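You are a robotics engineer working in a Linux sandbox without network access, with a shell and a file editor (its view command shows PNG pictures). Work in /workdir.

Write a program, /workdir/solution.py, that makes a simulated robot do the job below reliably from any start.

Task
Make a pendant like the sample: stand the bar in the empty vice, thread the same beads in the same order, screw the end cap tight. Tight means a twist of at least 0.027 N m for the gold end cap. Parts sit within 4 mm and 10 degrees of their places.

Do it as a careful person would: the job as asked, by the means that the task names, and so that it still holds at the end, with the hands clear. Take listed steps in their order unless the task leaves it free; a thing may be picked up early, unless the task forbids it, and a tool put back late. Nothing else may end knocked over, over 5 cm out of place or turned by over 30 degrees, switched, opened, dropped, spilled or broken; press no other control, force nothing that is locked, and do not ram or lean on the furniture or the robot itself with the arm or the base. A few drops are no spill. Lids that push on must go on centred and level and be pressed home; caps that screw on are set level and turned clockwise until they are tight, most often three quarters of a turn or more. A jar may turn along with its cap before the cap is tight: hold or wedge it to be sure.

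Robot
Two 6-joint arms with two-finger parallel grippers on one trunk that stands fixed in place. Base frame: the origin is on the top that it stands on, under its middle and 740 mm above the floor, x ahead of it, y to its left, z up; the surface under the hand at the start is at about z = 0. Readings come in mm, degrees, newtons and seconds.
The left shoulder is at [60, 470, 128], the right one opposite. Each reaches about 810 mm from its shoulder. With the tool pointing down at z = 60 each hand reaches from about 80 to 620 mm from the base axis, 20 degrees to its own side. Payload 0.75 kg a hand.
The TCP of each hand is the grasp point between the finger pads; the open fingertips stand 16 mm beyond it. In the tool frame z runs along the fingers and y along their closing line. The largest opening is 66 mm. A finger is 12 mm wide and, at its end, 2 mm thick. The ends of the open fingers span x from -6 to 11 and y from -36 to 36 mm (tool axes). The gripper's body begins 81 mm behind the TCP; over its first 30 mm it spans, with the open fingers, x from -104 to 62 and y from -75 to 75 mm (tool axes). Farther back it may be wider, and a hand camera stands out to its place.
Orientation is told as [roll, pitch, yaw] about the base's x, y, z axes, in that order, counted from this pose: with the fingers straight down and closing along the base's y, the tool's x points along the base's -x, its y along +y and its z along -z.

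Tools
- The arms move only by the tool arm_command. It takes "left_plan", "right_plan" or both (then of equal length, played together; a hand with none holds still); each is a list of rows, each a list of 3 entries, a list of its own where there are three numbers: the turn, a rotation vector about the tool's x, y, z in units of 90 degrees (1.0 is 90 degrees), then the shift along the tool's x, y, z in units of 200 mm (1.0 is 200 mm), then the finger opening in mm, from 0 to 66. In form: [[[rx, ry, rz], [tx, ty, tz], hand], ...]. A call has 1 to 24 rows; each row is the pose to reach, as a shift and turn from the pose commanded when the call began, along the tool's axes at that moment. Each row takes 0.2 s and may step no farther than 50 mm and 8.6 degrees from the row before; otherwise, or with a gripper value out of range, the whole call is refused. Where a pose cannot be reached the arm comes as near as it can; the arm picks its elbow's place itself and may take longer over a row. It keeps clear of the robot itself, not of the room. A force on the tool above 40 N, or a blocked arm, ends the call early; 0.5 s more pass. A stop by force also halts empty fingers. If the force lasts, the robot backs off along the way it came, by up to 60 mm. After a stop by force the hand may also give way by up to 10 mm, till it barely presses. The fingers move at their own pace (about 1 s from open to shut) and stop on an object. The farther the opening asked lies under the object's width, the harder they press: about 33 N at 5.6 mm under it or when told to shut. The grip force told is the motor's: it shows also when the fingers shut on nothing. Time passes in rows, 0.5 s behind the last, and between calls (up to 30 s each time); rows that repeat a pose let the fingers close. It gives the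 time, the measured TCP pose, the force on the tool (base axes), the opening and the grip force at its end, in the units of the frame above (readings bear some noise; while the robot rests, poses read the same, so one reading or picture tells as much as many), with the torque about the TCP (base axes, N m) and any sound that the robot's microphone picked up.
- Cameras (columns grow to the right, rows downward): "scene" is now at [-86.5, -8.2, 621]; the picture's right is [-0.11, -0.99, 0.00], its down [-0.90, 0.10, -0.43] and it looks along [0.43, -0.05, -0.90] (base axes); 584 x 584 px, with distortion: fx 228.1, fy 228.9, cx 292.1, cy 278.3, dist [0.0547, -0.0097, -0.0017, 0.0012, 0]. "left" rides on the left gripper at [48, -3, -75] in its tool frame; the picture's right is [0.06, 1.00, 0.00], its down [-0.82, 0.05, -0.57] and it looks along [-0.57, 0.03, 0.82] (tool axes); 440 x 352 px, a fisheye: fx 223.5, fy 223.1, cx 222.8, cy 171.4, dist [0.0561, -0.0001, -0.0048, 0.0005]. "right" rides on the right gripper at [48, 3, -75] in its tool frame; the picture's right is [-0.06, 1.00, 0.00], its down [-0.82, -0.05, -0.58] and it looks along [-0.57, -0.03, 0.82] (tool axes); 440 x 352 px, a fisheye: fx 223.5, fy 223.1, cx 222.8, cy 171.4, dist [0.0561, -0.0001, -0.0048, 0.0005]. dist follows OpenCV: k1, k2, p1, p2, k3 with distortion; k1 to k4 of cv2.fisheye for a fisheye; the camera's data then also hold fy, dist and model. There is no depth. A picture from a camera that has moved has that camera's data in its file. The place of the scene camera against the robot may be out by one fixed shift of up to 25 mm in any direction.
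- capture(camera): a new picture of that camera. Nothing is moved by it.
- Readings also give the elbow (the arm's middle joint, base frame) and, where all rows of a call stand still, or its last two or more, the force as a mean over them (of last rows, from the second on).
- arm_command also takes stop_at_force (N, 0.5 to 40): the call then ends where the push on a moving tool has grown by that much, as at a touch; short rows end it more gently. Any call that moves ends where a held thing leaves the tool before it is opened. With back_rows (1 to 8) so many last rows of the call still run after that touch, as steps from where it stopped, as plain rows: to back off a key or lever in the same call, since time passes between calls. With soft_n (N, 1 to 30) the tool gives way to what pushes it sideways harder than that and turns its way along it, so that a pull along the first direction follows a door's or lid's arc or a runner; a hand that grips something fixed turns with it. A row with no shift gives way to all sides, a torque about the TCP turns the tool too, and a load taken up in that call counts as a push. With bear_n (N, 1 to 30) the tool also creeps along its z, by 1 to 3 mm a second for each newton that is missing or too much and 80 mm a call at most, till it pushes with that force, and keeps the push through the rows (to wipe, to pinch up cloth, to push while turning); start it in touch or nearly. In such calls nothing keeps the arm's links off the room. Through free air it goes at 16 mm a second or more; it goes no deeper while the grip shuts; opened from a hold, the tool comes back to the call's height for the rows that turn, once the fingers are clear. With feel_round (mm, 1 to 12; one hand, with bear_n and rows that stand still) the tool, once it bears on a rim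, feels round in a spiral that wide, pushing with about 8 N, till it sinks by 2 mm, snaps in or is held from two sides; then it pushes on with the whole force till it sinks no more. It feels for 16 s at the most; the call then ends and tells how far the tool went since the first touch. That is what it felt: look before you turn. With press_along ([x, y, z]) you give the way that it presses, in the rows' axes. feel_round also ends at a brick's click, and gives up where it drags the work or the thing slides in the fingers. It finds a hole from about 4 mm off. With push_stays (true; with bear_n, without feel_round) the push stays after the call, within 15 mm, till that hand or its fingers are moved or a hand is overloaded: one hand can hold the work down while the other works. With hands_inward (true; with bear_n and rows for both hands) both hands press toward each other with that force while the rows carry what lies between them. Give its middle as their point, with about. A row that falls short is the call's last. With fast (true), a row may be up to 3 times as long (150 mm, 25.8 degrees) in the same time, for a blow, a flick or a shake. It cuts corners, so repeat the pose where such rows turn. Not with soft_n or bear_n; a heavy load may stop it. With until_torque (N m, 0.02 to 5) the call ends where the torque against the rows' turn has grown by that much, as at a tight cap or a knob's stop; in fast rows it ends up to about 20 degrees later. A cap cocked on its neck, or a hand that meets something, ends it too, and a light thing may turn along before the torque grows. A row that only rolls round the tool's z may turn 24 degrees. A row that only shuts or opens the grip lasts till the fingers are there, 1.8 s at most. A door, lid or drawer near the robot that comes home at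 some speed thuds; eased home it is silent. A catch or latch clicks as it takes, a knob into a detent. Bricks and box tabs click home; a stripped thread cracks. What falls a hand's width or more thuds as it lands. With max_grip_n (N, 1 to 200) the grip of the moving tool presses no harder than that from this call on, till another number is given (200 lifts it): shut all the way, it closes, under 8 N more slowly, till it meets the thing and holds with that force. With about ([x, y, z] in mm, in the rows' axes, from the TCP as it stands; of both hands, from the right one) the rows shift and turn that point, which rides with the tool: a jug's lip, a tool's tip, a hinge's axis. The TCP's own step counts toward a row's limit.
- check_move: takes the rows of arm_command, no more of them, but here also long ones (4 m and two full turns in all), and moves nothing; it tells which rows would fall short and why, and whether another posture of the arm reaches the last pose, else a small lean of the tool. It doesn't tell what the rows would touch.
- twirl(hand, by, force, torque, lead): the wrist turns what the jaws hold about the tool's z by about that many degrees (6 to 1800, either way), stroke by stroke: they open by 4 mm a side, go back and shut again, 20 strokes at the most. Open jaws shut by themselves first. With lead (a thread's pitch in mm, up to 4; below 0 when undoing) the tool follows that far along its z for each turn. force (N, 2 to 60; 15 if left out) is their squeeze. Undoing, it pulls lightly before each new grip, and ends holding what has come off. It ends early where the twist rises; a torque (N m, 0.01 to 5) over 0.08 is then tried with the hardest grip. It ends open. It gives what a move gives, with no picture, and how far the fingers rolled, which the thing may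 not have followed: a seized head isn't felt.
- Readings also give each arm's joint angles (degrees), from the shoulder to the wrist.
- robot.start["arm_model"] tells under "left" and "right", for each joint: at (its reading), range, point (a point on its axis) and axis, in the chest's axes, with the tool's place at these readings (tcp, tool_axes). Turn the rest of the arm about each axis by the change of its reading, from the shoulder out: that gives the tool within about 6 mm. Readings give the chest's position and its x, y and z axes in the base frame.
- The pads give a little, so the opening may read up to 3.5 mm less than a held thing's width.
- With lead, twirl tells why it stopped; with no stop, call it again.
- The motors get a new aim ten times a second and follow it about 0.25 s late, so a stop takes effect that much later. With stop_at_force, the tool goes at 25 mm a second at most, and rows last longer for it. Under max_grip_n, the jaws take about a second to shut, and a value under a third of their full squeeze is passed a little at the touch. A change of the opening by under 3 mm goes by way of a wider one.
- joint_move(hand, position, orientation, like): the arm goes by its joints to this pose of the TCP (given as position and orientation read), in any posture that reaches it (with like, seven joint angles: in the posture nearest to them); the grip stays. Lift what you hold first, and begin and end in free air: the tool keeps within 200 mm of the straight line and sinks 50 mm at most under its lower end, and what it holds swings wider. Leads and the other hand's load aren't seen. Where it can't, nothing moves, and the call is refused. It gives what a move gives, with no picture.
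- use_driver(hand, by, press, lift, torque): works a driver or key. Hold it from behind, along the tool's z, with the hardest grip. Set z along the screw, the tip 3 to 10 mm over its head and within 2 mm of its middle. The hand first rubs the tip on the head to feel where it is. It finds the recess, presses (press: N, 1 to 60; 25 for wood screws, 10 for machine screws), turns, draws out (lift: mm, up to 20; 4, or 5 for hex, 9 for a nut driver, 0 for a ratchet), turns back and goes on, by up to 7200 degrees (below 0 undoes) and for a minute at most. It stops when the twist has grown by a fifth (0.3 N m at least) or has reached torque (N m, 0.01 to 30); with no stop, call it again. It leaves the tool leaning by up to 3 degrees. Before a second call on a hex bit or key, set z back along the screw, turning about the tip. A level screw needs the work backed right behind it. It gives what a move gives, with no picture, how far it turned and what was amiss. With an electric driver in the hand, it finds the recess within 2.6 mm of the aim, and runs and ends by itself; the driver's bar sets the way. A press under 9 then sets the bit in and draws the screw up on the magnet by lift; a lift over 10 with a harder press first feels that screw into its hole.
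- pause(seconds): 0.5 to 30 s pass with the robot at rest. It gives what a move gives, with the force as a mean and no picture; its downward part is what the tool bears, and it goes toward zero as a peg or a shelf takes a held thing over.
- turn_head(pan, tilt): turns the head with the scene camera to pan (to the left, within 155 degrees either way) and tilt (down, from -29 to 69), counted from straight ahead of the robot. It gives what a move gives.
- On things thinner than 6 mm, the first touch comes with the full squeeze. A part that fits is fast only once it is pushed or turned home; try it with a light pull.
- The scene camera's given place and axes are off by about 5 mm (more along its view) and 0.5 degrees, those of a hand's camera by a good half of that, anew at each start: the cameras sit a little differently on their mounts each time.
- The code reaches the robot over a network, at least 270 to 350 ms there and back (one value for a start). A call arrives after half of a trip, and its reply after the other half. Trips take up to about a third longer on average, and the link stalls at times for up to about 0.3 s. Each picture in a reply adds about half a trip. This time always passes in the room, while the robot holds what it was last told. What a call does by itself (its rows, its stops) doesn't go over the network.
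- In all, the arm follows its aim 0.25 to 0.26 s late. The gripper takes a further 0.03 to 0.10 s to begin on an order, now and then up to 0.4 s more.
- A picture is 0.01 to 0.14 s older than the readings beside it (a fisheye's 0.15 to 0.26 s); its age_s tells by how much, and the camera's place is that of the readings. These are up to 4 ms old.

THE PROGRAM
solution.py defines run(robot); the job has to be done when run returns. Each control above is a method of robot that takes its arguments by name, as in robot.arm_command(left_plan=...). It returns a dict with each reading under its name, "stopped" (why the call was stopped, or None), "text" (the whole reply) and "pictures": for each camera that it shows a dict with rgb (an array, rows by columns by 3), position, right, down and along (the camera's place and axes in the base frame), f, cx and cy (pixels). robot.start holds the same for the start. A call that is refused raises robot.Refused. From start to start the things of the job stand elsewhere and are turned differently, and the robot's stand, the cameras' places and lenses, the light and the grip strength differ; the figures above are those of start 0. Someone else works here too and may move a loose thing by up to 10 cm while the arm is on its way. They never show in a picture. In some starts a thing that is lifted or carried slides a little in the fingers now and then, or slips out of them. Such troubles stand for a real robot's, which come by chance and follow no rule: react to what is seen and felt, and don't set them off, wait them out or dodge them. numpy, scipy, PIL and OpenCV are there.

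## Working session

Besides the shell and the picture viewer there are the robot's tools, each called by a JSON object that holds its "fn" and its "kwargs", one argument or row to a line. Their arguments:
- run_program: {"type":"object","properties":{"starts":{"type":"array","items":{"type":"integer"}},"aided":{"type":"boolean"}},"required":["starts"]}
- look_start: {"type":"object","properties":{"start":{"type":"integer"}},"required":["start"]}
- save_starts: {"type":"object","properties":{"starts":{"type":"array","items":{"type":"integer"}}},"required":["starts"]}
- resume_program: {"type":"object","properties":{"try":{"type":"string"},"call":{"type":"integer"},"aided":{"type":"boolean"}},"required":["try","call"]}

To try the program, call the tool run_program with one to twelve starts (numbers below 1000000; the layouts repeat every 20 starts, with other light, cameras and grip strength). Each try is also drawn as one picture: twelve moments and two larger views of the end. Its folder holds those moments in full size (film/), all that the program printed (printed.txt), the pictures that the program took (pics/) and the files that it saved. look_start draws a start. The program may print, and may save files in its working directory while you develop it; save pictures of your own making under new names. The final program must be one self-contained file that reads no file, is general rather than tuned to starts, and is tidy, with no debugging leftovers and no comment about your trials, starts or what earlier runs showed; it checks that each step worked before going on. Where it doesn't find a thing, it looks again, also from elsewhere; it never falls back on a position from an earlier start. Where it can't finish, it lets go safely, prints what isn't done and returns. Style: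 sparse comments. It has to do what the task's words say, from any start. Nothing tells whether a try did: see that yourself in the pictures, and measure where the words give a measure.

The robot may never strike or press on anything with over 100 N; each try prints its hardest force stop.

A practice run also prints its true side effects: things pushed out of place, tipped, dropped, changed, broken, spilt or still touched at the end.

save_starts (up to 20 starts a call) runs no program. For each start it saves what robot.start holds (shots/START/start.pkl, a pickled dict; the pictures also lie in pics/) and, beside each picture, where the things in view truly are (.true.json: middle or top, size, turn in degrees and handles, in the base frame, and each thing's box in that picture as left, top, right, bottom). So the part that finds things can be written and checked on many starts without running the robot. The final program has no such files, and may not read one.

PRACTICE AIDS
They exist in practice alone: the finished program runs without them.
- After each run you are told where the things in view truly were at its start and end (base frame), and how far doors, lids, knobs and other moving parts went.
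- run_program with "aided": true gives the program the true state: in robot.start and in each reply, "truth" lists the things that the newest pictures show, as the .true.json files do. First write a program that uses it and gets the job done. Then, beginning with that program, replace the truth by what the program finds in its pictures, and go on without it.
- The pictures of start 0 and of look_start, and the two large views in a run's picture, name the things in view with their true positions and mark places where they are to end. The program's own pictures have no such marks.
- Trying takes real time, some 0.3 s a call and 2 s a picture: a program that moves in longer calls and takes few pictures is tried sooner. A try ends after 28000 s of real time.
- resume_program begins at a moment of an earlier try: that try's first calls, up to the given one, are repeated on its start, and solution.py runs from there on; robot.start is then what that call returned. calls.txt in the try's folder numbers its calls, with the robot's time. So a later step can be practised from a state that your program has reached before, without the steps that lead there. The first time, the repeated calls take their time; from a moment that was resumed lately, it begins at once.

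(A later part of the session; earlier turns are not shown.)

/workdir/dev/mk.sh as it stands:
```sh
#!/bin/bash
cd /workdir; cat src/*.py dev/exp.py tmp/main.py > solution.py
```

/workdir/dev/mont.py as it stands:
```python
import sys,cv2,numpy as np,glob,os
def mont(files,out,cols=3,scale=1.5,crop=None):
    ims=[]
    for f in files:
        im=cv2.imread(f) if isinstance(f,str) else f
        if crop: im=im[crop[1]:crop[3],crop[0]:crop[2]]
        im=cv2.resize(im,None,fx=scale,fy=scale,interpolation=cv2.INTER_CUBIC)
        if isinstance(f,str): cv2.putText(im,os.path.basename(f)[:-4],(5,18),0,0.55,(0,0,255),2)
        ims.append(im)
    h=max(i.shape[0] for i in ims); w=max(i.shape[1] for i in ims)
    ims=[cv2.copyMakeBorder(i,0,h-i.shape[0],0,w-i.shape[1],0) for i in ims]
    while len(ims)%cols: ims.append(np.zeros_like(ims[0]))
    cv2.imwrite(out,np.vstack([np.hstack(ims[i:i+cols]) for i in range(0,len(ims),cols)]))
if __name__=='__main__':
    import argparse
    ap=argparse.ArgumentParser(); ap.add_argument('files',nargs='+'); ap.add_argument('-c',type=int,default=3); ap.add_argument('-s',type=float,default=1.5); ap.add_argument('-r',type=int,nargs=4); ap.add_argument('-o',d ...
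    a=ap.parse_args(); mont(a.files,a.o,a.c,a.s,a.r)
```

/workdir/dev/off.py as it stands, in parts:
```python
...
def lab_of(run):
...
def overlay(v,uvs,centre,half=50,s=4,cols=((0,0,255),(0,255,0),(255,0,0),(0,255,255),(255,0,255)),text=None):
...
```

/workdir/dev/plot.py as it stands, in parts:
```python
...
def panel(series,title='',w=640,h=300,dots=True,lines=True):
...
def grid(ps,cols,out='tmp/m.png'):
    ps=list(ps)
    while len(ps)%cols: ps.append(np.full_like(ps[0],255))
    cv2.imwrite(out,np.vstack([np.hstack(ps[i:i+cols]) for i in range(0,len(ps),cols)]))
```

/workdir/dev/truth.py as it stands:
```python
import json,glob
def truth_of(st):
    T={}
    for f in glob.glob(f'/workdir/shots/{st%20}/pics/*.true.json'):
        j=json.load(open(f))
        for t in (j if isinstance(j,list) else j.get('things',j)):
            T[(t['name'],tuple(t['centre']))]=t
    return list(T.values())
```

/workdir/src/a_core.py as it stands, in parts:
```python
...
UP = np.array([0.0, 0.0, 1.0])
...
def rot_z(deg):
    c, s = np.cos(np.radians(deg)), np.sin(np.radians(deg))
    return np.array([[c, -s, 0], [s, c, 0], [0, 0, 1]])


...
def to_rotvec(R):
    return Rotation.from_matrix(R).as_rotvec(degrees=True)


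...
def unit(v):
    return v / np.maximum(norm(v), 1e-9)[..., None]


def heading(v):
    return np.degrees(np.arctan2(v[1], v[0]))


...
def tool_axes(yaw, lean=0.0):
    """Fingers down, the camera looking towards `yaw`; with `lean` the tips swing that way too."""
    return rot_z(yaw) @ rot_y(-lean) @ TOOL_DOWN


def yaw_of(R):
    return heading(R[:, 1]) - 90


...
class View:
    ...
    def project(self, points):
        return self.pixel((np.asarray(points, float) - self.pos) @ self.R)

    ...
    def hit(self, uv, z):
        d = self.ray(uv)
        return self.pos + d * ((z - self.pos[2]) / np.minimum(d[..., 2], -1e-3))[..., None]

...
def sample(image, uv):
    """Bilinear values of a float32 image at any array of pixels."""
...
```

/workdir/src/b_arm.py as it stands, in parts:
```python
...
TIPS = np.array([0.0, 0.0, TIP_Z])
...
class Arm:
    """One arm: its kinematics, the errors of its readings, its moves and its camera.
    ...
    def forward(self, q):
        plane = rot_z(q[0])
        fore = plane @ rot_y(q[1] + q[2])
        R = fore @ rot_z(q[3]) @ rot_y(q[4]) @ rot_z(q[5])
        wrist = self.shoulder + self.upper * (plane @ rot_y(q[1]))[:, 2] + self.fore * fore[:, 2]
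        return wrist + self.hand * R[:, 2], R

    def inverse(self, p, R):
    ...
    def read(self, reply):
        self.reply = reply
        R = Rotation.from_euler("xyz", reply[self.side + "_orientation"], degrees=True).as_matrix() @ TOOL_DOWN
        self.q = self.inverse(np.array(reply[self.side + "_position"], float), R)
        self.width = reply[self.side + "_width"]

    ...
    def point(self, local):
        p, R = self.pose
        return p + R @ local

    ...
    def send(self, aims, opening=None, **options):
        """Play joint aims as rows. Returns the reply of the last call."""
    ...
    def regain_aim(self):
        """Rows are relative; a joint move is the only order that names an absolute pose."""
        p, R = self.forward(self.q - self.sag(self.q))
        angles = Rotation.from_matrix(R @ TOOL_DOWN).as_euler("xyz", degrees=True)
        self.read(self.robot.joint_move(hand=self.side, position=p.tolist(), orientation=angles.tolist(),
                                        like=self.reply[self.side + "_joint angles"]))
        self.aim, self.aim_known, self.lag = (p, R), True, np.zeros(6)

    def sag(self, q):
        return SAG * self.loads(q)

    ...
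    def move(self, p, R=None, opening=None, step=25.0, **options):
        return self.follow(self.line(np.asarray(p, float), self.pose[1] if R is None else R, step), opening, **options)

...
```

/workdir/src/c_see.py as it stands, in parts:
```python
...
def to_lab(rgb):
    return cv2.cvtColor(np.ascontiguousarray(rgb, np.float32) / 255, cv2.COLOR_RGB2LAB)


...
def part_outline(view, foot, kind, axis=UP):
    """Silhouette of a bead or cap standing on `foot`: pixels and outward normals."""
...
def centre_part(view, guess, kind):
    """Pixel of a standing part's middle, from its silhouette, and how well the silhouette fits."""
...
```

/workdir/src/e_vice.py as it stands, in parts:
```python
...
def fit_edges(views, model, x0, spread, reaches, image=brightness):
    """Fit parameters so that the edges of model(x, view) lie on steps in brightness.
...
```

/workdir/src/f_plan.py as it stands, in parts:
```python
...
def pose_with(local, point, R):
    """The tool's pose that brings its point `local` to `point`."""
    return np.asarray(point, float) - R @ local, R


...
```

{"fn": "run_program", "kwargs": {
  "starts": [2,3,10,12,15],
  "aided": true
}}

```text
start 2: the program ran to its end; ended at 184 s after 94 calls; force stops 0; side effects: none; picture: runs/017_start2/film.png
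truly, at the start (base frame, mm): bead vice middle [293.0, 11.0, 24.0], turned 74.0 degrees; pendant bar middle [275.0, 86.0, 57.0], turned -179.0 degrees; silver spacer bead middle [159.0, 5.0, 16.0], turned 11.0 degrees; teal drum bead middle [188.0, -43.0, 18.0], turned -61.0 degrees; purple drum bead middle [206.0, -217.0, 6.0], turned 113.0 degrees; orange drum bead middle [367.0, 168.0, 6.0], turned -39.0 degrees; blue drum bead middle [323.0, -81.0, 7.0], turned -85.0 degrees; silver spacer bead middle [303.0, 103.0, 16.0], turned -148.0 degrees; gold end cap middle [111.0, 86.0, 6.0], turned 97.0 degrees; pink drum bead middle [238.0, -148.0, 18.0], turned 91.0 degrees; beading board middle [236.0, 12.0, 13.0], turned 91.0 degrees; sample pendant middle [196.0, 147.0, 64.0], turned 91.0 degrees; green drum bead middle [189.0, -105.0, 18.0], turned 91.0 degrees
truly, at the end (base frame, mm): bead vice middle [293.0, 11.0, 24.0], turned 74.0 degrees; pendant bar middle [291.0, 11.0, 66.0], turned 74.0 degrees; silver spacer bead middle [159.0, 5.0, 16.0], turned 11.0 degrees; teal drum bead middle [188.0, -43.0, 18.0], turned -61.0 degrees; purple drum bead middle [206.0, -217.0, 6.0], turned 113.0 degrees; orange drum bead middle [367.0, 168.0, 6.0], turned -39.0 degrees; blue drum bead middle [323.0, -81.0, 7.0], turned -85.0 degrees; silver spacer bead middle [303.0, 103.0, 16.0], turned -148.0 degrees; gold end cap middle [111.0, 86.0, 6.0], turned 97.0 degrees; beading board middle [236.0, 12.0, 13.0], turned 91.0 degrees; green drum bead middle [189.0, -105.0, 18.0], turned 91.0 degrees; sample pendant middle [196.0, 147.0, 64.0], turned 91.0 degrees; pink drum bead middle [238.0, -148.0, 18.0], turned 91.0 degrees
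   clear pendant: [292.5  14.4  66. ] yaw 74 tilt 3 bead vice: [294.5  14.4  24. ] yaw 74 tilt 0
   rod0 pendant: [292.5  14.4  66. ] yaw 74 tilt 3
V [294.80890271810136, 13.718140630452455, 35.61130542775018, 73.21700396989073, 0.002277064022928562, 0.000512226334462946]

start 3: the program ran to its end; ended at 181 s after 93 calls; force stops 0; side effects: none; picture: runs/017_start3/film.png
truly, at the start (base frame, mm): bead vice middle [174.0, 138.0, 24.0], turned 159.0 degrees; pendant bar middle [269.0, 183.0, 57.0], turned 180.0 degrees; silver spacer bead middle [189.0, 34.0, 16.0], turned -152.0 degrees; teal drum bead middle [199.0, -79.0, 18.0], turned -141.0 degrees; purple drum bead middle [293.0, 110.0, 18.0], turned 83.0 degrees; orange drum bead middle [272.0, -125.0, 6.0], turned -6.0 degrees; blue drum bead middle [439.0, -38.0, 6.0], turned 114.0 degrees; silver spacer bead middle [404.0, -9.0, 4.0], turned -177.0 degrees; gold end cap middle [261.0, 124.0, 18.0], turned 104.0 degrees; pink drum bead middle [229.0, -50.0, 18.0], turned 90.0 degrees; green drum bead middle [181.0, -6.0, 18.0], turned 90.0 degrees; beading board middle [229.0, 110.0, 13.0], turned 90.0 degrees; sample pendant middle [190.0, 245.0, 64.0], turned 90.0 degrees
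truly, at the end (base frame, mm): bead vice middle [174.0, 138.0, 24.0], turned 159.0 degrees; pendant bar middle [174.0, 136.0, 66.0], turned 159.0 degrees; silver spacer bead middle [189.0, 34.0, 16.0], turned -152.0 degrees; teal drum bead middle [199.0, -79.0, 18.0], turned -141.0 degrees; purple drum bead middle [293.0, 110.0, 18.0], turned 83.0 degrees; orange drum bead middle [272.0, -125.0, 6.0], turned -6.0 degrees; blue drum bead middle [439.0, -38.0, 6.0], turned 114.0 degrees; gold end cap middle [261.0, 124.0, 18.0], turned 104.0 degrees; beading board middle [229.0, 110.0, 13.0], turned 90.0 degrees; sample pendant middle [190.0, 245.0, 64.0], turned 90.0 degrees; green drum bead middle [181.0, -6.0, 18.0], turned 90.0 degrees; pink drum bead middle [229.0, -50.0, 18.0], turned 90.0 degrees
   clear pendant: [173.3 131.8  66. ] yaw 159 tilt 2 bead vice: [173.3 133.8  24. ] yaw 159 tilt 0
   rod0 pendant: [173.3 131.8  66. ] yaw 159 tilt 2
V [172.5779821951157, 132.07050699933075, 35.79330048881198, 158.68979203428927, -0.0022566941050859383, 0.00019129979403434842]

start 10: the program ran to its end; ended at 174 s after 85 calls; force stops 0; side effects: none; picture: runs/017_start10/film.png
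truly, at the start (base frame, mm): bead vice middle [376.0, 142.0, 12.0], turned 43.0 degrees; pendant bar middle [269.0, 133.0, 57.0], turned 180.0 degrees; silver spacer bead middle [387.0, 79.0, 4.0], turned 177.0 degrees; teal drum bead middle [162.0, -201.0, 6.0], turned -72.0 degrees; purple drum bead middle [187.0, 43.0, 18.0], turned -33.0 degrees; orange drum bead middle [84.0, -5.0, 6.0], turned 170.0 degrees; blue drum bead middle [324.0, -63.0, 6.0], turned -152.0 degrees; silver spacer bead middle [48.0, -131.0, 4.0], turned 162.0 degrees; gold end cap middle [197.0, -106.0, 18.0], turned -103.0 degrees; pink drum bead middle [229.0, -100.0, 18.0], turned 90.0 degrees; sample pendant middle [190.0, 195.0, 64.0], turned 90.0 degrees; green drum bead middle [181.0, -56.0, 18.0], turned 90.0 degrees; beading board middle [229.0, 60.0, 13.0], turned 90.0 degrees
truly, at the end (base frame, mm): bead vice middle [376.0, 142.0, 12.0], turned 44.0 degrees; pendant bar middle [375.0, 144.0, 54.0], turned -136.0 degrees; teal drum bead middle [162.0, -201.0, 6.0], turned -72.0 degrees; purple drum bead middle [187.0, 43.0, 18.0], turned -33.0 degrees; orange drum bead middle [84.0, -5.0, 6.0], turned 170.0 degrees; blue drum bead middle [324.0, -63.0, 6.0], turned -152.0 degrees; silver spacer bead middle [48.0, -131.0, 4.0], turned 162.0 degrees; gold end cap middle [197.0, -106.0, 18.0], turned -103.0 degrees; beading board middle [229.0, 60.0, 13.0], turned 90.0 degrees; sample pendant middle [190.0, 195.0, 64.0], turned 90.0 degrees; green drum bead middle [181.0, -56.0, 18.0], turned 90.0 degrees; pink drum bead middle [229.0, -100.0, 18.0], turned 90.0 degrees
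   clear pendant: [377.8 140.3  54. ] yaw -136 tilt 2 bead vice: [378.7 138.3  12. ] yaw 44 tilt 0
   rod0 pendant: [377.8 140.3  54. ] yaw -136 tilt 2
V [377.80074851765903, 137.34034420945275, 23.244400773200724, 43.16424042470162, 0.003825778144723654, 0.0016854641975134405]

start 12: the program ran to its end; ended at 176 s after 88 calls; force stops 0; side effects: none; picture: runs/017_start12/film.png
truly, at the start (base frame, mm): bead vice middle [188.0, -17.0, 24.0], turned 137.0 degrees; pendant bar middle [269.0, 33.0, 57.0], turned 180.0 degrees; silver spacer bead middle [282.0, -305.0, 4.0], turned 19.0 degrees; teal drum bead middle [112.0, -241.0, 6.0], turned -76.0 degrees; purple drum bead middle [248.0, -105.0, 18.0], turned 10.0 degrees; orange drum bead middle [165.0, -125.0, 18.0], turned -170.0 degrees; blue drum bead middle [331.0, 19.0, 6.0], turned 54.0 degrees; silver spacer bead middle [166.0, -272.0, 4.0], turned -124.0 degrees; gold end cap middle [331.0, 217.0, 6.0], turned 95.0 degrees; sample pendant middle [190.0, 95.0, 64.0], turned 90.0 degrees; pink drum bead middle [229.0, -200.0, 18.0], turned 90.0 degrees; beading board middle [229.0, -40.0, 13.0], turned 90.0 degrees; green drum bead middle [181.0, -156.0, 18.0], turned 90.0 degrees
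truly, at the end (base frame, mm): bead vice middle [189.0, -18.0, 24.0], turned 137.0 degrees; pendant bar middle [148.0, 13.0, 20.0], turned -123.0 degrees; teal drum bead middle [112.0, -241.0, 6.0], turned -76.0 degrees; purple drum bead middle [248.0, -105.0, 18.0], turned 10.0 degrees; orange drum bead middle [165.0, -125.0, 18.0], turned -170.0 degrees; blue drum bead middle [331.0, 19.0, 6.0], turned 54.0 degrees; gold end cap middle [331.0, 217.0, 6.0], turned 95.0 degrees; beading board middle [229.0, -40.0, 13.0], turned 90.0 degrees; sample pendant middle [190.0, 95.0, 64.0], turned 90.0 degrees; green drum bead middle [181.0, -156.0, 18.0], turned 90.0 degrees; pink drum bead middle [229.0, -200.0, 18.0], turned 90.0 degrees
   clear pendant: [147.8  14.   20. ] yaw -123 tilt 117 bead vice: [188.5 -17.2  24. ] yaw 137 tilt 0
   rod0 pendant: [147.8  14.   20. ] yaw -123 tilt 117
V [188.66863355675514, -16.32655320580181, 36.09867288483397, 136.76732571726527, -0.0022838743655480883, 0.00010962384300955432]

start 15: the program ran to its end; ended at 183 s after 93 calls; force stops 0; side effects: none; picture: runs/017_start15/film.png
truly, at the start (base frame, mm): bead vice middle [309.0, 72.0, 24.0], turned 136.0 degrees; pendant bar middle [240.0, -43.0, 57.0], turned 1.0 degrees; silver spacer bead middle [148.0, 30.0, 4.0], turned -20.0 degrees; teal drum bead middle [309.0, 196.0, 18.0], turned 137.0 degrees; purple drum bead middle [172.0, 112.0, 6.0], turned -125.0 degrees; orange drum bead middle [262.0, -83.0, 18.0], turned -68.0 degrees; blue drum bead middle [240.0, -155.0, 18.0], turned 39.0 degrees; silver spacer bead middle [163.0, 233.0, 4.0], turned 83.0 degrees; gold end cap middle [152.0, -62.0, 6.0], turned -150.0 degrees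; sample pendant middle [320.0, -103.0, 64.0], turned -89.0 degrees; green drum bead middle [324.0, 148.0, 18.0], turned -89.0 degrees; pink drum bead middle [275.0, 191.0, 18.0], turned -89.0 degrees; beading board middle [278.0, 31.0, 13.0], turned -89.0 degrees
truly, at the end (base frame, mm): bead vice middle [310.0, 71.0, 24.0], turned 135.0 degrees; pendant bar middle [310.0, 71.0, 66.0], turned -45.0 degrees; silver spacer bead middle [148.0, 30.0, 4.0], turned -20.0 degrees; teal drum bead middle [309.0, 196.0, 18.0], turned 137.0 degrees; purple drum bead middle [172.0, 112.0, 6.0], turned -125.0 degrees; orange drum bead middle [262.0, -83.0, 18.0], turned -68.0 degrees; blue drum bead middle [240.0, -155.0, 18.0], turned 39.0 degrees; silver spacer bead middle [163.0, 233.0, 4.0], turned 83.0 degrees; gold end cap middle [152.0, -62.0, 6.0], turned -150.0 degrees; beading board middle [278.0, 31.0, 13.0], turned -89.0 degrees; green drum bead middle [324.0, 148.0, 18.0], turned -89.0 degrees; pink drum bead middle [275.0, 191.0, 18.0], turned -89.0 degrees; sample pendant middle [320.0, -103.0, 64.0], turned -89.0 degrees
   clear pendant: [312.3  70.3  66. ] yaw -45 tilt 0 bead vice: [312.3  70.3  24. ] yaw 135 tilt 0
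   rod0 pendant: [312.3  70.3  66. ] yaw -45 tilt 0
V [313.6408799195877, 70.06465652213988, 35.40193834418255, 135.79276743566209, 0.002248457421167057, -2.7794525728646315e-05]
```

```bash
cd /workdir && cat > tmp/a.py <<'E'
exec(open('dev/off.py').read())
import re
ims=[]
for st in (2,3,10,15):
    arms,views,conv=lab_of(f'017_start{st}')
    V=np.array(eval(re.search(r'V (\[.*\])',open(f'runs/017_start{st}/printed.txt').read())[1]))
    for v in views:
        if v.tag.startswith('rod'):
            c=v.project(V[:3]+UP*50)
            ims.append(overlay(v,[],c,half=36,s=3,text=f'{st} {v.tag}'))
mont(ims,'tmp/m.png',9,1)
E
python3 tmp/a.py
```

```text
(no output)
```

View /workdir/tmp/m.png

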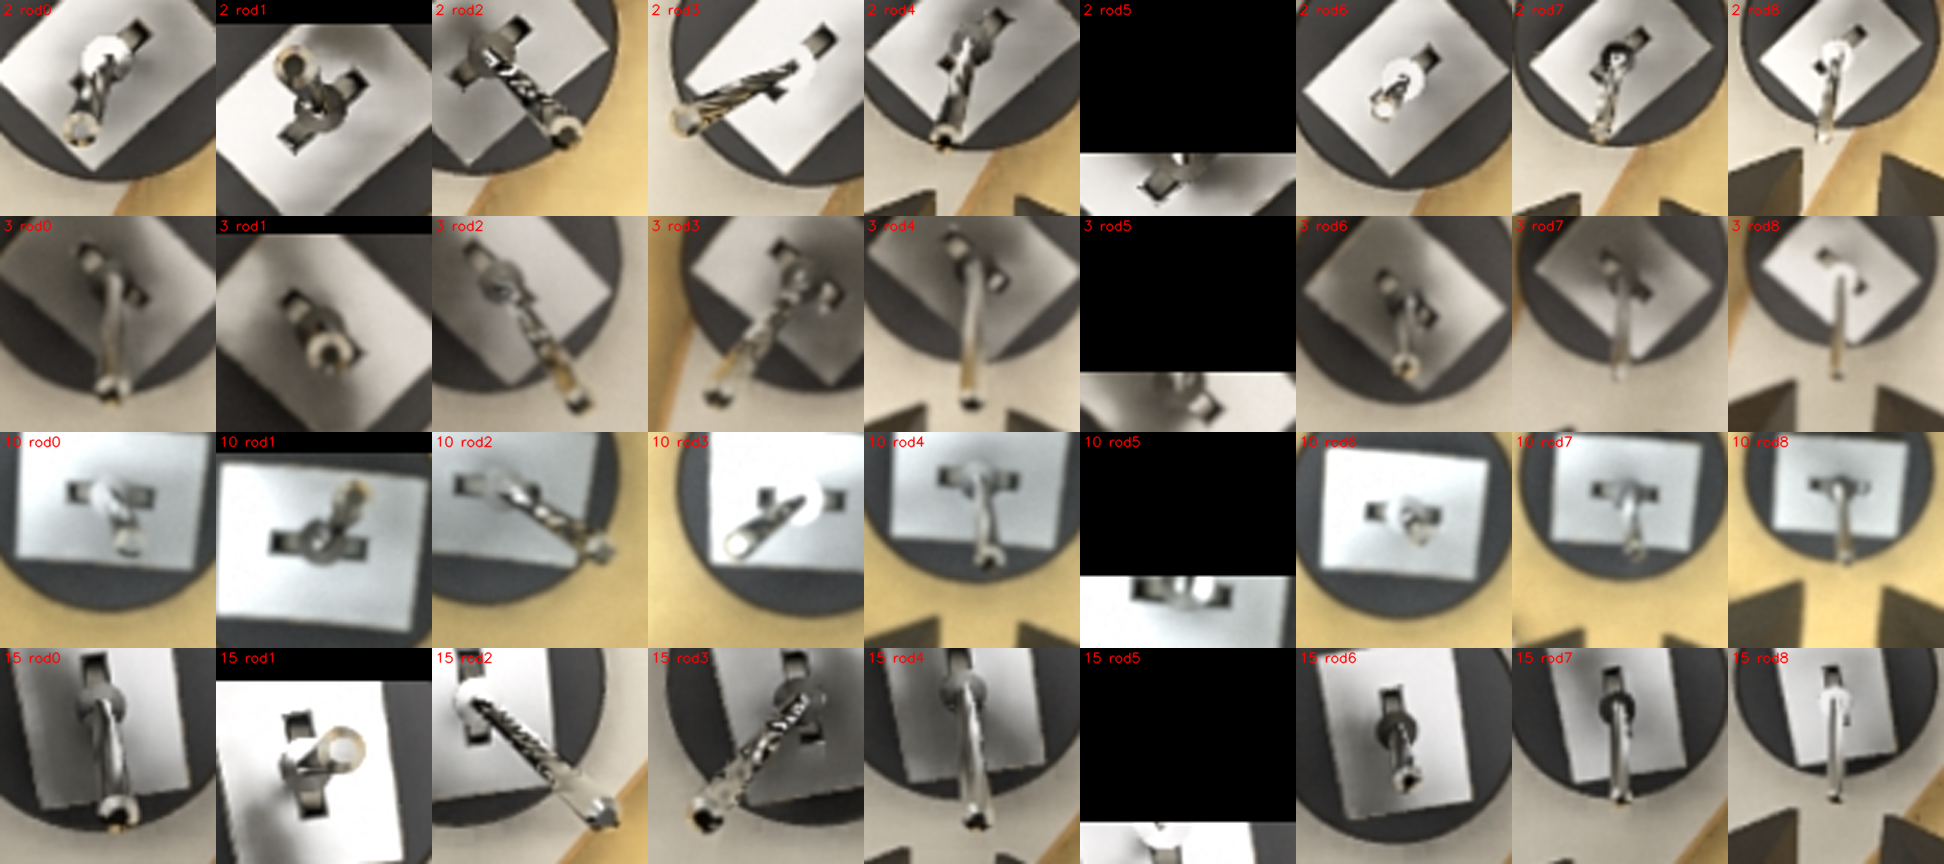

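```bash
cd /workdir && cat > tmp/a.py <<'E'
exec(open('dev/off.py').read())
import re
def slopes(view):
    lab=cv2.GaussianBlur(to_lab(view.rgb),(0,0),0.6)*np.float32([1,1,1])
    gx,gy=cv2.Scharr(lab,-1,1,0)/32,cv2.Scharr(lab,-1,0,1)/32
    xx,xy,yy=(gx*gx).sum(2),(gx*gy).sum(2),(gy*gy).sum(2)
    n=xx+yy+2.0**2
    return np.dstack([(xx-yy)/n,2*xy/n]), np.sqrt(xx+yy)
def rod_outline(view,base,tips,free,R=1.5):
    # tips (N,3)
    axis=unit(tips-base)
    ray=unit(tips-view.pos); side=unit(np.cross(axis,ray)); fwd=np.cross(side,axis)
    t=np.arange(0.6,free,1.5)[None,:,None]
    P=[];T=[]
    for s in (-1,1):
        P.append(tips[:,None]-axis[:,None]*t+s*R*side[:,None]); T.append(np.broadcast_to(axis[:,None],P[-1].shape))
    a=np.radians(np.arange(15,170,15))[None,:,None]
    P.append(tips[:,None]-0.5*axis[:,None]+R*(np.cos(a)*side[:,None]+np.sin(a)*fwd[:,None])); T.append(-np.sin(a)*side[:,None]+np.cos(a)*fwd[:,None])
    w=np.r_[np.full(2*t.size,1.0),np.full(a.size,1.5)]
    P=np.concatenate(P,1);T=np.concatenate(T,1)
    uv=view.project(P); d=unit(view.project(P+0.01*T)-uv)
    return uv,np.stack([d[...,1],-d[...,0]],-1),w
def score(view,base,tips,free):
    uv,n,w=rod_outline(view,base,tips,free)
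    S,G=view.sl
    s=sample(S,uv); al=s[...,0]*(n[...,0]**2-n[...,1]**2)+s[...,1]*2*n[...,0]*n[...,1]
    out=sample(S,uv+0*n)
    return (al*w).sum(1)/w.sum()
if __name__=='__main__':
  ims=[]
  for st in (2,3,10,15):
    arms,views,conv=lab_of(f'017_start{st}')
    V=np.array(eval(re.search(r'V (\[.*\])',open(f'runs/017_start{st}/printed.txt').read())[1]))
    views=[v for v in views if v.tag.startswith('rod') and v.tag!='rod5']
    print(st,[np.round(fit_edges([v],vice_edges,V,np.array([5,5,.01,5,.05,.05]),(2.5,1.2,1.2))[0][:2]-V[:2],2).tolist() for v in views])
    g=np.arange(-7,7.01,.2); X,Y=np.meshgrid(g,g,indexing='ij'); tips=V[:3]+np.c_[X.ravel(),Y.ravel(),np.full(X.size,73)]
    tot=0
    for v in views:
        v.sl=slopes(v); s=score(v,V[:3]-UP*8,tips,30).reshape(X.shape); tot=tot+s
        ims.append(cv2.resize(cv2.applyColorMap(np.clip(s*255/0.7,0,255).astype(np.uint8),cv2.COLORMAP_INFERNO),(213,213)))
    ims.append(cv2.resize(cv2.applyColorMap(np.clip(tot/len(views)*255/0.7,0,255).astype(np.uint8),cv2.COLORMAP_INFERNO),(213,213)))
    print('  best',tips[tot.argmax()]-V[:3],tot.max()/len(views))
  mont(ims,'tmp/m.png',9,1)
E
python3 tmp/a.py
```

```text
2 [[0.1, 0.29], [0.06, 0.48], [0.09, 0.17], [-0.13, 0.06], [-0.19, 0.47], [0.22, 0.56], [-0.16, 0.12], [-0.06, 0.14]]
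  best [-3.6  1.2 73. ] 0.5105288047112635
3 [[0.76, 0.16], [0.51, -0.15], [0.99, -0.31], [0.83, 0.16], [0.62, -0.08], [0.66, 0.07], [0.75, 0.3], [0.84, -0.24]]
  best [ 0.6 -2.  73. ] 0.44569567001726157
10 [[0.22, 0.97], [0.4, 0.76], [0.07, 0.73], [0.68, 0.56], [0.46, 1.03], [0.58, 0.5], [0.54, 1.0], [0.33, 0.95]]
  best [-1.4  3.8 73. ] 0.3981387033782262
15 [[0.14, 0.1], [-0.06, 0.32], [-0.14, -0.12], [-0.24, -0.03], [-0.02, -0.04], [-0.2, 0.02], [-0.13, -0.08], [-0.11, -0.25]]
  best [-0.2  0.  73. ] 0.4746861713706489
```

View /workdir/tmp/m.png

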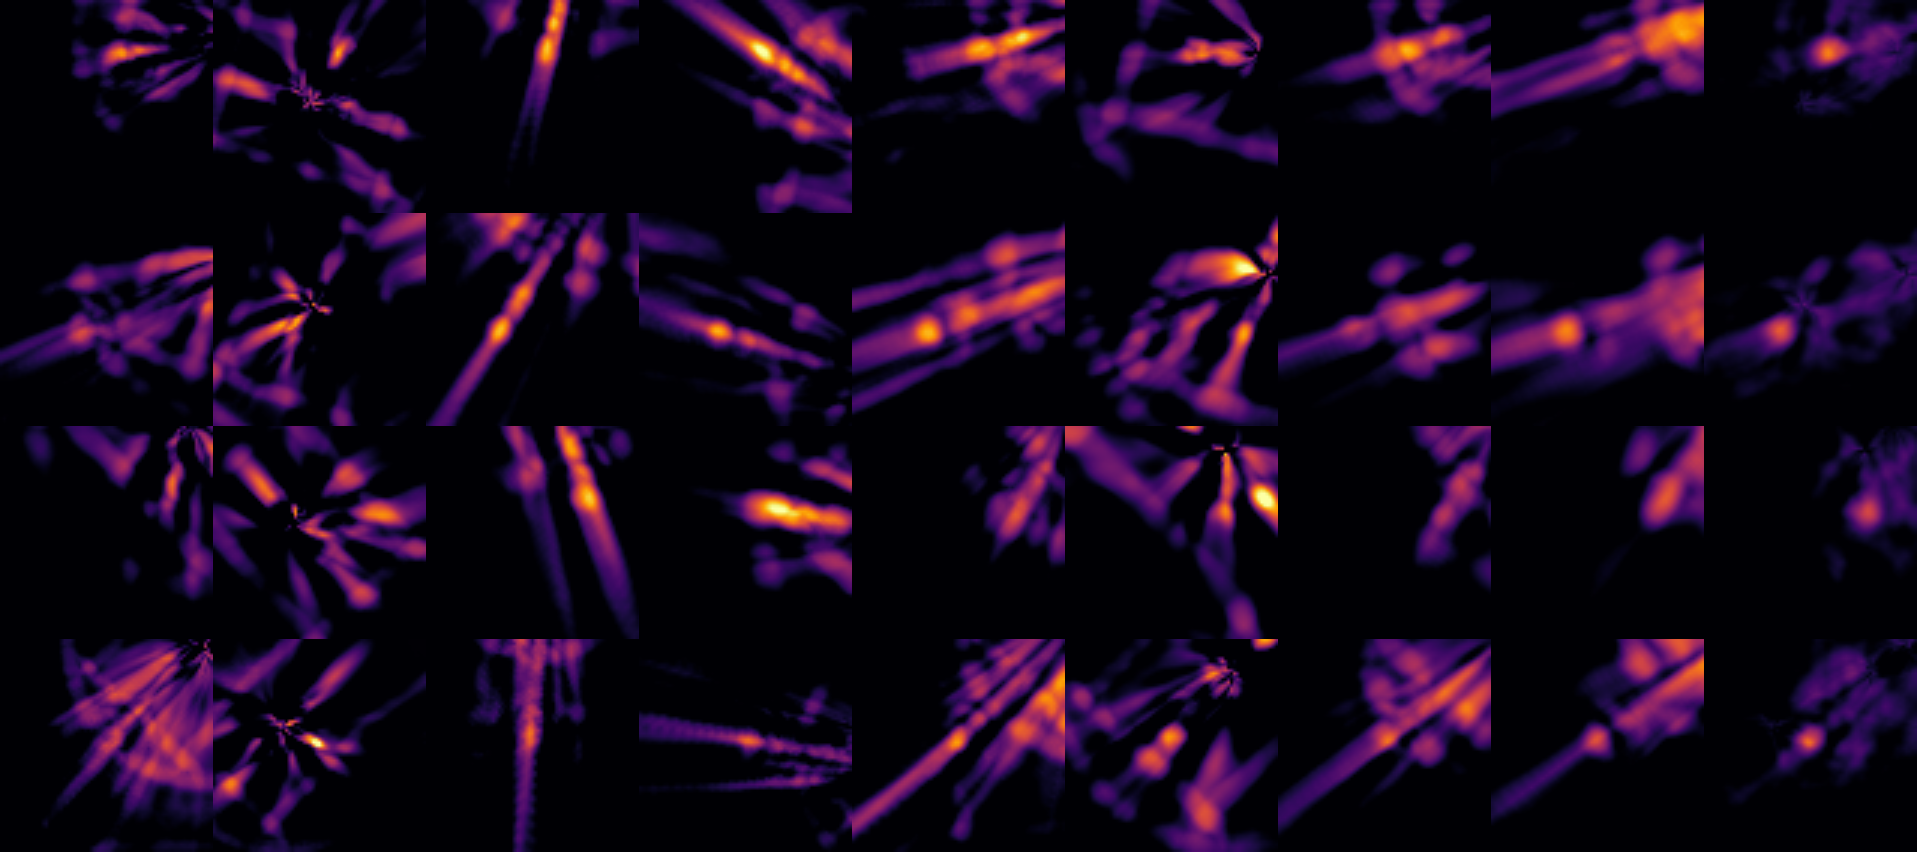

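```bash
cd /workdir && cat > tmp/b.py <<'E'
exec(open('dev/off.py').read())
arms,views,conv=lab_of('015_start8')
ims=[]
m=None
for v in views:
    if v.tag in('over purple','at','lifted','above','press0','press5'):
        p,R=v.tool
        if v.tag in('over purple','at'):
            g=conv([301,-139,5.5]); uv,sh=centre_part(v,g,'purple'); m=v.hit(uv,5.5); loc=R.T@(m-p)
        else:
            m=p+R@[1.28,.7,11.1]; loc=R.T@(m-p)
        print(v.tag,m,loc,p+R@TIPS,v.width,to_rotvec(R@tool_axes(yaw_of(R)).T))
        t=np.radians(np.arange(0,360,30)); hole=v.project(m+np.c_[2.15*np.cos(t),2.15*np.sin(t),0*t+5.5])
        ims.append(overlay(v,[part_outline(v,m-UP*5.5,'purple')[0],hole],v.project(m),half=26,s=10,text=v.tag))
mont(ims,'tmp/m.png',3,1)
E
python3 tmp/b.py
```

```text
over purple [ 308.79 -137.63    5.5 ] [ 1.94  2.23 40.03] [ 311.75 -137.47   29.53] 30.4 [ 0.14  0.02 -0.  ]
at [ 308.64 -137.67    5.5 ] [ 2.43  0.46 12.49] [ 310.46 -135.99    2.  ] 30.4 [ 0.19 -0.   -0.  ]
lifted [ 308.69 -137.16   24.24] [ 1.28  0.7  11.1 ] [ 310.01 -136.61   19.33] 12.5 [-0.63  0.07 -0.  ]
above [225.43 -38.3  140.28] [ 1.28  0.7  11.1 ] [226.55 -37.32 135.38] 12.5 [ 0.31 -0.08 -0.  ]
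press0 [225.51 -34.25 114.21] [ 1.28  0.7  11.1 ] [226.67 -33.2  109.34] 12.5 [ 1.16 -0.61  0.  ]
press5 [225.83 -32.29 114.26] [ 1.28  0.7  11.1 ] [226.98 -31.25 109.39] 12.5 [ 1.06 -0.46  0.  ]
```

View /workdir/tmp/m.png

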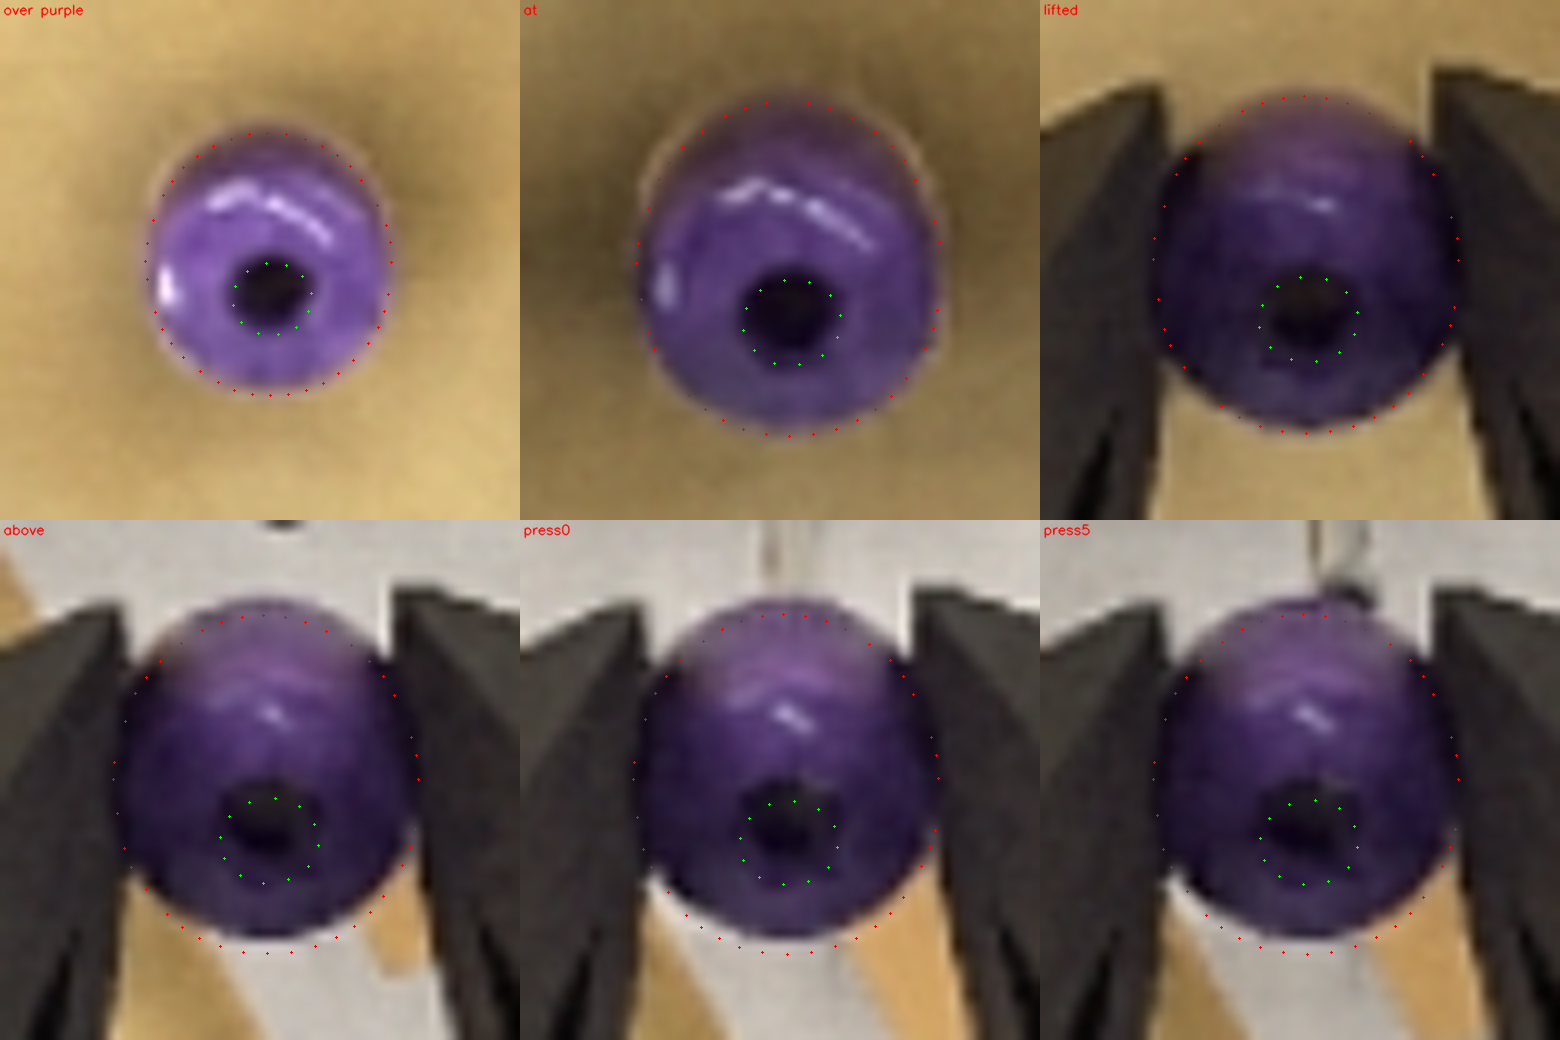

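```bash
cd /workdir && cat > tmp/main.py <<'E'
def run(robot):
    log=[]; A=Arm(robot,'right'); B=Arm(robot,'left'); A.regain_aim(); B.regain_aim(); B.move([260,400,270],tool_axes(-20),step=40)
    def tipof(q): p,R=A.forward(q); return p+R@TIPS
    def jac(q): return np.array([(tipof(q+np.eye(6)[j]*.01)-tipof(q))/.01 for j in range(6)]).T
    for P in ([230,-40,115],[200,-250,115]):
      P=np.array(P,float); R=tool_axes(heading(P-A.shoulder)); Y=rot_z(yaw_of(R))
      for rep in range(4):
        for var in ("none","wrist","wrist3","half"):
            A.move(*pose_with(TIPS,P+Y@[-25,0,25],R)); A.regain_aim()
            A.move(*pose_with(TIPS,P+Y@[0,0,25],R),step=10)
            A.move(*pose_with(TIPS,P+UP*10,R),step=5)
            A.lag[[0,2,3,4,5]]=0
            a=A.inverse(*A.aim); mid=A.q-A.sag(A.q); a[[0,2]]=mid[[0,2]]
            for k in range(12):
                e=P-A.point(TIPS); J=jac(A.q)
                log.append((tuple(P),var,rep,k,Y.T@-e,A.q.copy(),A.inverse(*A.aim),A.reply['t']))
                d=np.zeros(6); d[1]=-1.0/J[2,1]
                if var!="none" or k==0:
                    d[3:5]=np.linalg.solve(J[:2,3:5],e[:2]*(0.5 if var=="half" and k else 0.9)-J[:2,1]*d[1])
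                n=3 if var=="wrist3" else 1
                A.send([a+d*t for t in np.arange(1,n+1)/n]); a=a+d
    pickle.dump(log,open('log.pkl','wb'))
E
dev/mk.sh
```

```text
(no output)
```

{"fn": "run_program", "kwargs": {
  "starts": [1,6],
  "aided": true
}}

```text
start 1: the program ran to its end; ended at 631 s after 515 calls; force stops 0; side effects: none; picture: runs/018_start1/film.png
truly, at the start (base frame, mm): bead vice middle [183.0, -182.0, 12.0], turned -89.0 degrees; pendant bar middle [269.0, 133.0, 57.0], turned 180.0 degrees; silver spacer bead middle [159.0, 44.0, 16.0], turned 0.0 degrees; teal drum bead middle [350.0, 42.0, 6.0], turned -32.0 degrees; purple drum bead middle [154.0, 1.0, 18.0], turned 143.0 degrees; orange drum bead middle [324.0, -22.0, 6.0], turned -175.0 degrees; blue drum bead middle [440.0, -97.0, 6.0], turned -151.0 degrees; silver spacer bead middle [89.0, -53.0, 4.0], turned 83.0 degrees; gold end cap middle [302.0, -98.0, 18.0], turned 74.0 degrees; pink drum bead middle [229.0, -100.0, 18.0], turned 90.0 degrees; green drum bead middle [181.0, -56.0, 18.0], turned 90.0 degrees; sample pendant middle [190.0, 195.0, 64.0], turned 90.0 degrees
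truly, at the end (base frame, mm): bead vice middle [183.0, -182.0, 12.0], turned -89.0 degrees; pendant bar middle [269.0, 133.0, 57.0], turned 180.0 degrees; teal drum bead middle [350.0, 42.0, 6.0], turned -32.0 degrees; purple drum bead middle [154.0, 1.0, 18.0], turned 143.0 degrees; orange drum bead middle [324.0, -22.0, 6.0], turned -175.0 degrees; blue drum bead middle [440.0, -97.0, 6.0], turned -151.0 degrees; gold end cap middle [302.0, -98.0, 18.0], turned 74.0 degrees; pink drum bead middle [229.0, -100.0, 18.0], turned 90.0 degrees; green drum bead middle [181.0, -56.0, 18.0], turned 90.0 degrees; sample pendant middle [190.0, 195.0, 64.0], turned 90.0 degrees; beading board middle [229.0, 60.0, 13.0], turned 90.0 degrees

start 6: the program ran to its end; ended at 638 s after 515 calls; force stops 0; side effects: none; picture: runs/018_start6/film.png
truly, at the start (base frame, mm): bead vice middle [102.0, -219.0, 12.0], turned 165.0 degrees; pendant bar middle [269.0, 33.0, 57.0], turned 180.0 degrees; silver spacer bead middle [274.0, -150.0, 16.0], turned 77.0 degrees; teal drum bead middle [426.0, -69.0, 6.0], turned -13.0 degrees; purple drum bead middle [291.0, -45.0, 18.0], turned 88.0 degrees; orange drum bead middle [107.0, -157.0, 6.0], turned 147.0 degrees; blue drum bead middle [221.0, 187.0, 6.0], turned 18.0 degrees; silver spacer bead middle [85.0, -108.0, 4.0], turned -85.0 degrees; gold end cap middle [307.0, -97.0, 18.0], turned 73.0 degrees; pink drum bead middle [229.0, -200.0, 18.0], turned 90.0 degrees; green drum bead middle [181.0, -156.0, 18.0], turned 90.0 degrees; beading board middle [229.0, -40.0, 13.0], turned 90.0 degrees
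truly, at the end (base frame, mm): bead vice middle [102.0, -219.0, 12.0], turned 165.0 degrees; pendant bar middle [269.0, 33.0, 57.0], turned 180.0 degrees; silver spacer bead middle [274.0, -150.0, 16.0], turned 77.0 degrees; teal drum bead middle [426.0, -69.0, 6.0], turned -13.0 degrees; purple drum bead middle [291.0, -45.0, 18.0], turned 88.0 degrees; orange drum bead middle [107.0, -157.0, 6.0], turned 147.0 degrees; blue drum bead middle [221.0, 187.0, 6.0], turned 18.0 degrees; gold end cap middle [307.0, -97.0, 18.0], turned 73.0 degrees; pink drum bead middle [229.0, -200.0, 18.0], turned 90.0 degrees; green drum bead middle [181.0, -156.0, 18.0], turned 90.0 degrees; beading board middle [229.0, -40.0, 13.0], turned 90.0 degrees; sample pendant middle [190.0, 95.0, 64.0], turned 90.0 degrees
```

```bash
cd /workdir && cat > tmp/b.py <<'E'
import pickle,numpy as np,sys
sys.path.insert(0,'dev')
from plot import *
np.set_printoptions(precision=2,suppress=True,linewidth=220)
ps=[]
for var in ("none","wrist","wrist3","half"):
    E=[];Q=[]
    for st in (1,6):
        D=[d for d in pickle.load(open(f'runs/018_start{st}/log.pkl','rb')) if d[1]==var]
        E.append(np.array([d[4] for d in D]).reshape(-1,12,3)); Q.append(np.array([d[5] for d in D]).reshape(-1,12,6))
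    E=np.concatenate(E);Q=np.concatenate(Q)
    print(var,'rms',np.sqrt((E[:,3:,:2]**2).mean((0,1))),'step sd',np.diff(E[:,2:],axis=1).std((0,1)),'dq sd',np.diff(Q[:,2:],axis=1).std((0,1)),'first',np.sqrt((E[:,0,:2]**2).mean(0)))
    ps+=[panel(list(E[:,:,j]),var+' '+'xyz'[j],w=600,h=240,dots=False) for j in range(3)]
grid(ps,3)
E
python3 tmp/b.py
```

```text
none rms [1.23 0.38] step sd [0.76 0.23 0.99] dq sd [0.03 0.18 0.05 0.07 0.21 0.06] first [0.46 0.64]
wrist rms [0.76 0.47] step sd [0.95 0.58 0.84] dq sd [0.03 0.16 0.07 0.15 0.25 0.07] first [0.41 0.47]
wrist3 rms [0.72 0.44] step sd [0.96 0.54 0.87] dq sd [0.03 0.16 0.05 0.15 0.24 0.07] first [0.34 0.4 ]
half rms [0.6 0.4] step sd [0.67 0.44 0.83] dq sd [0.04 0.16 0.06 0.12 0.18 0.07] first [0.77 0.51]
```

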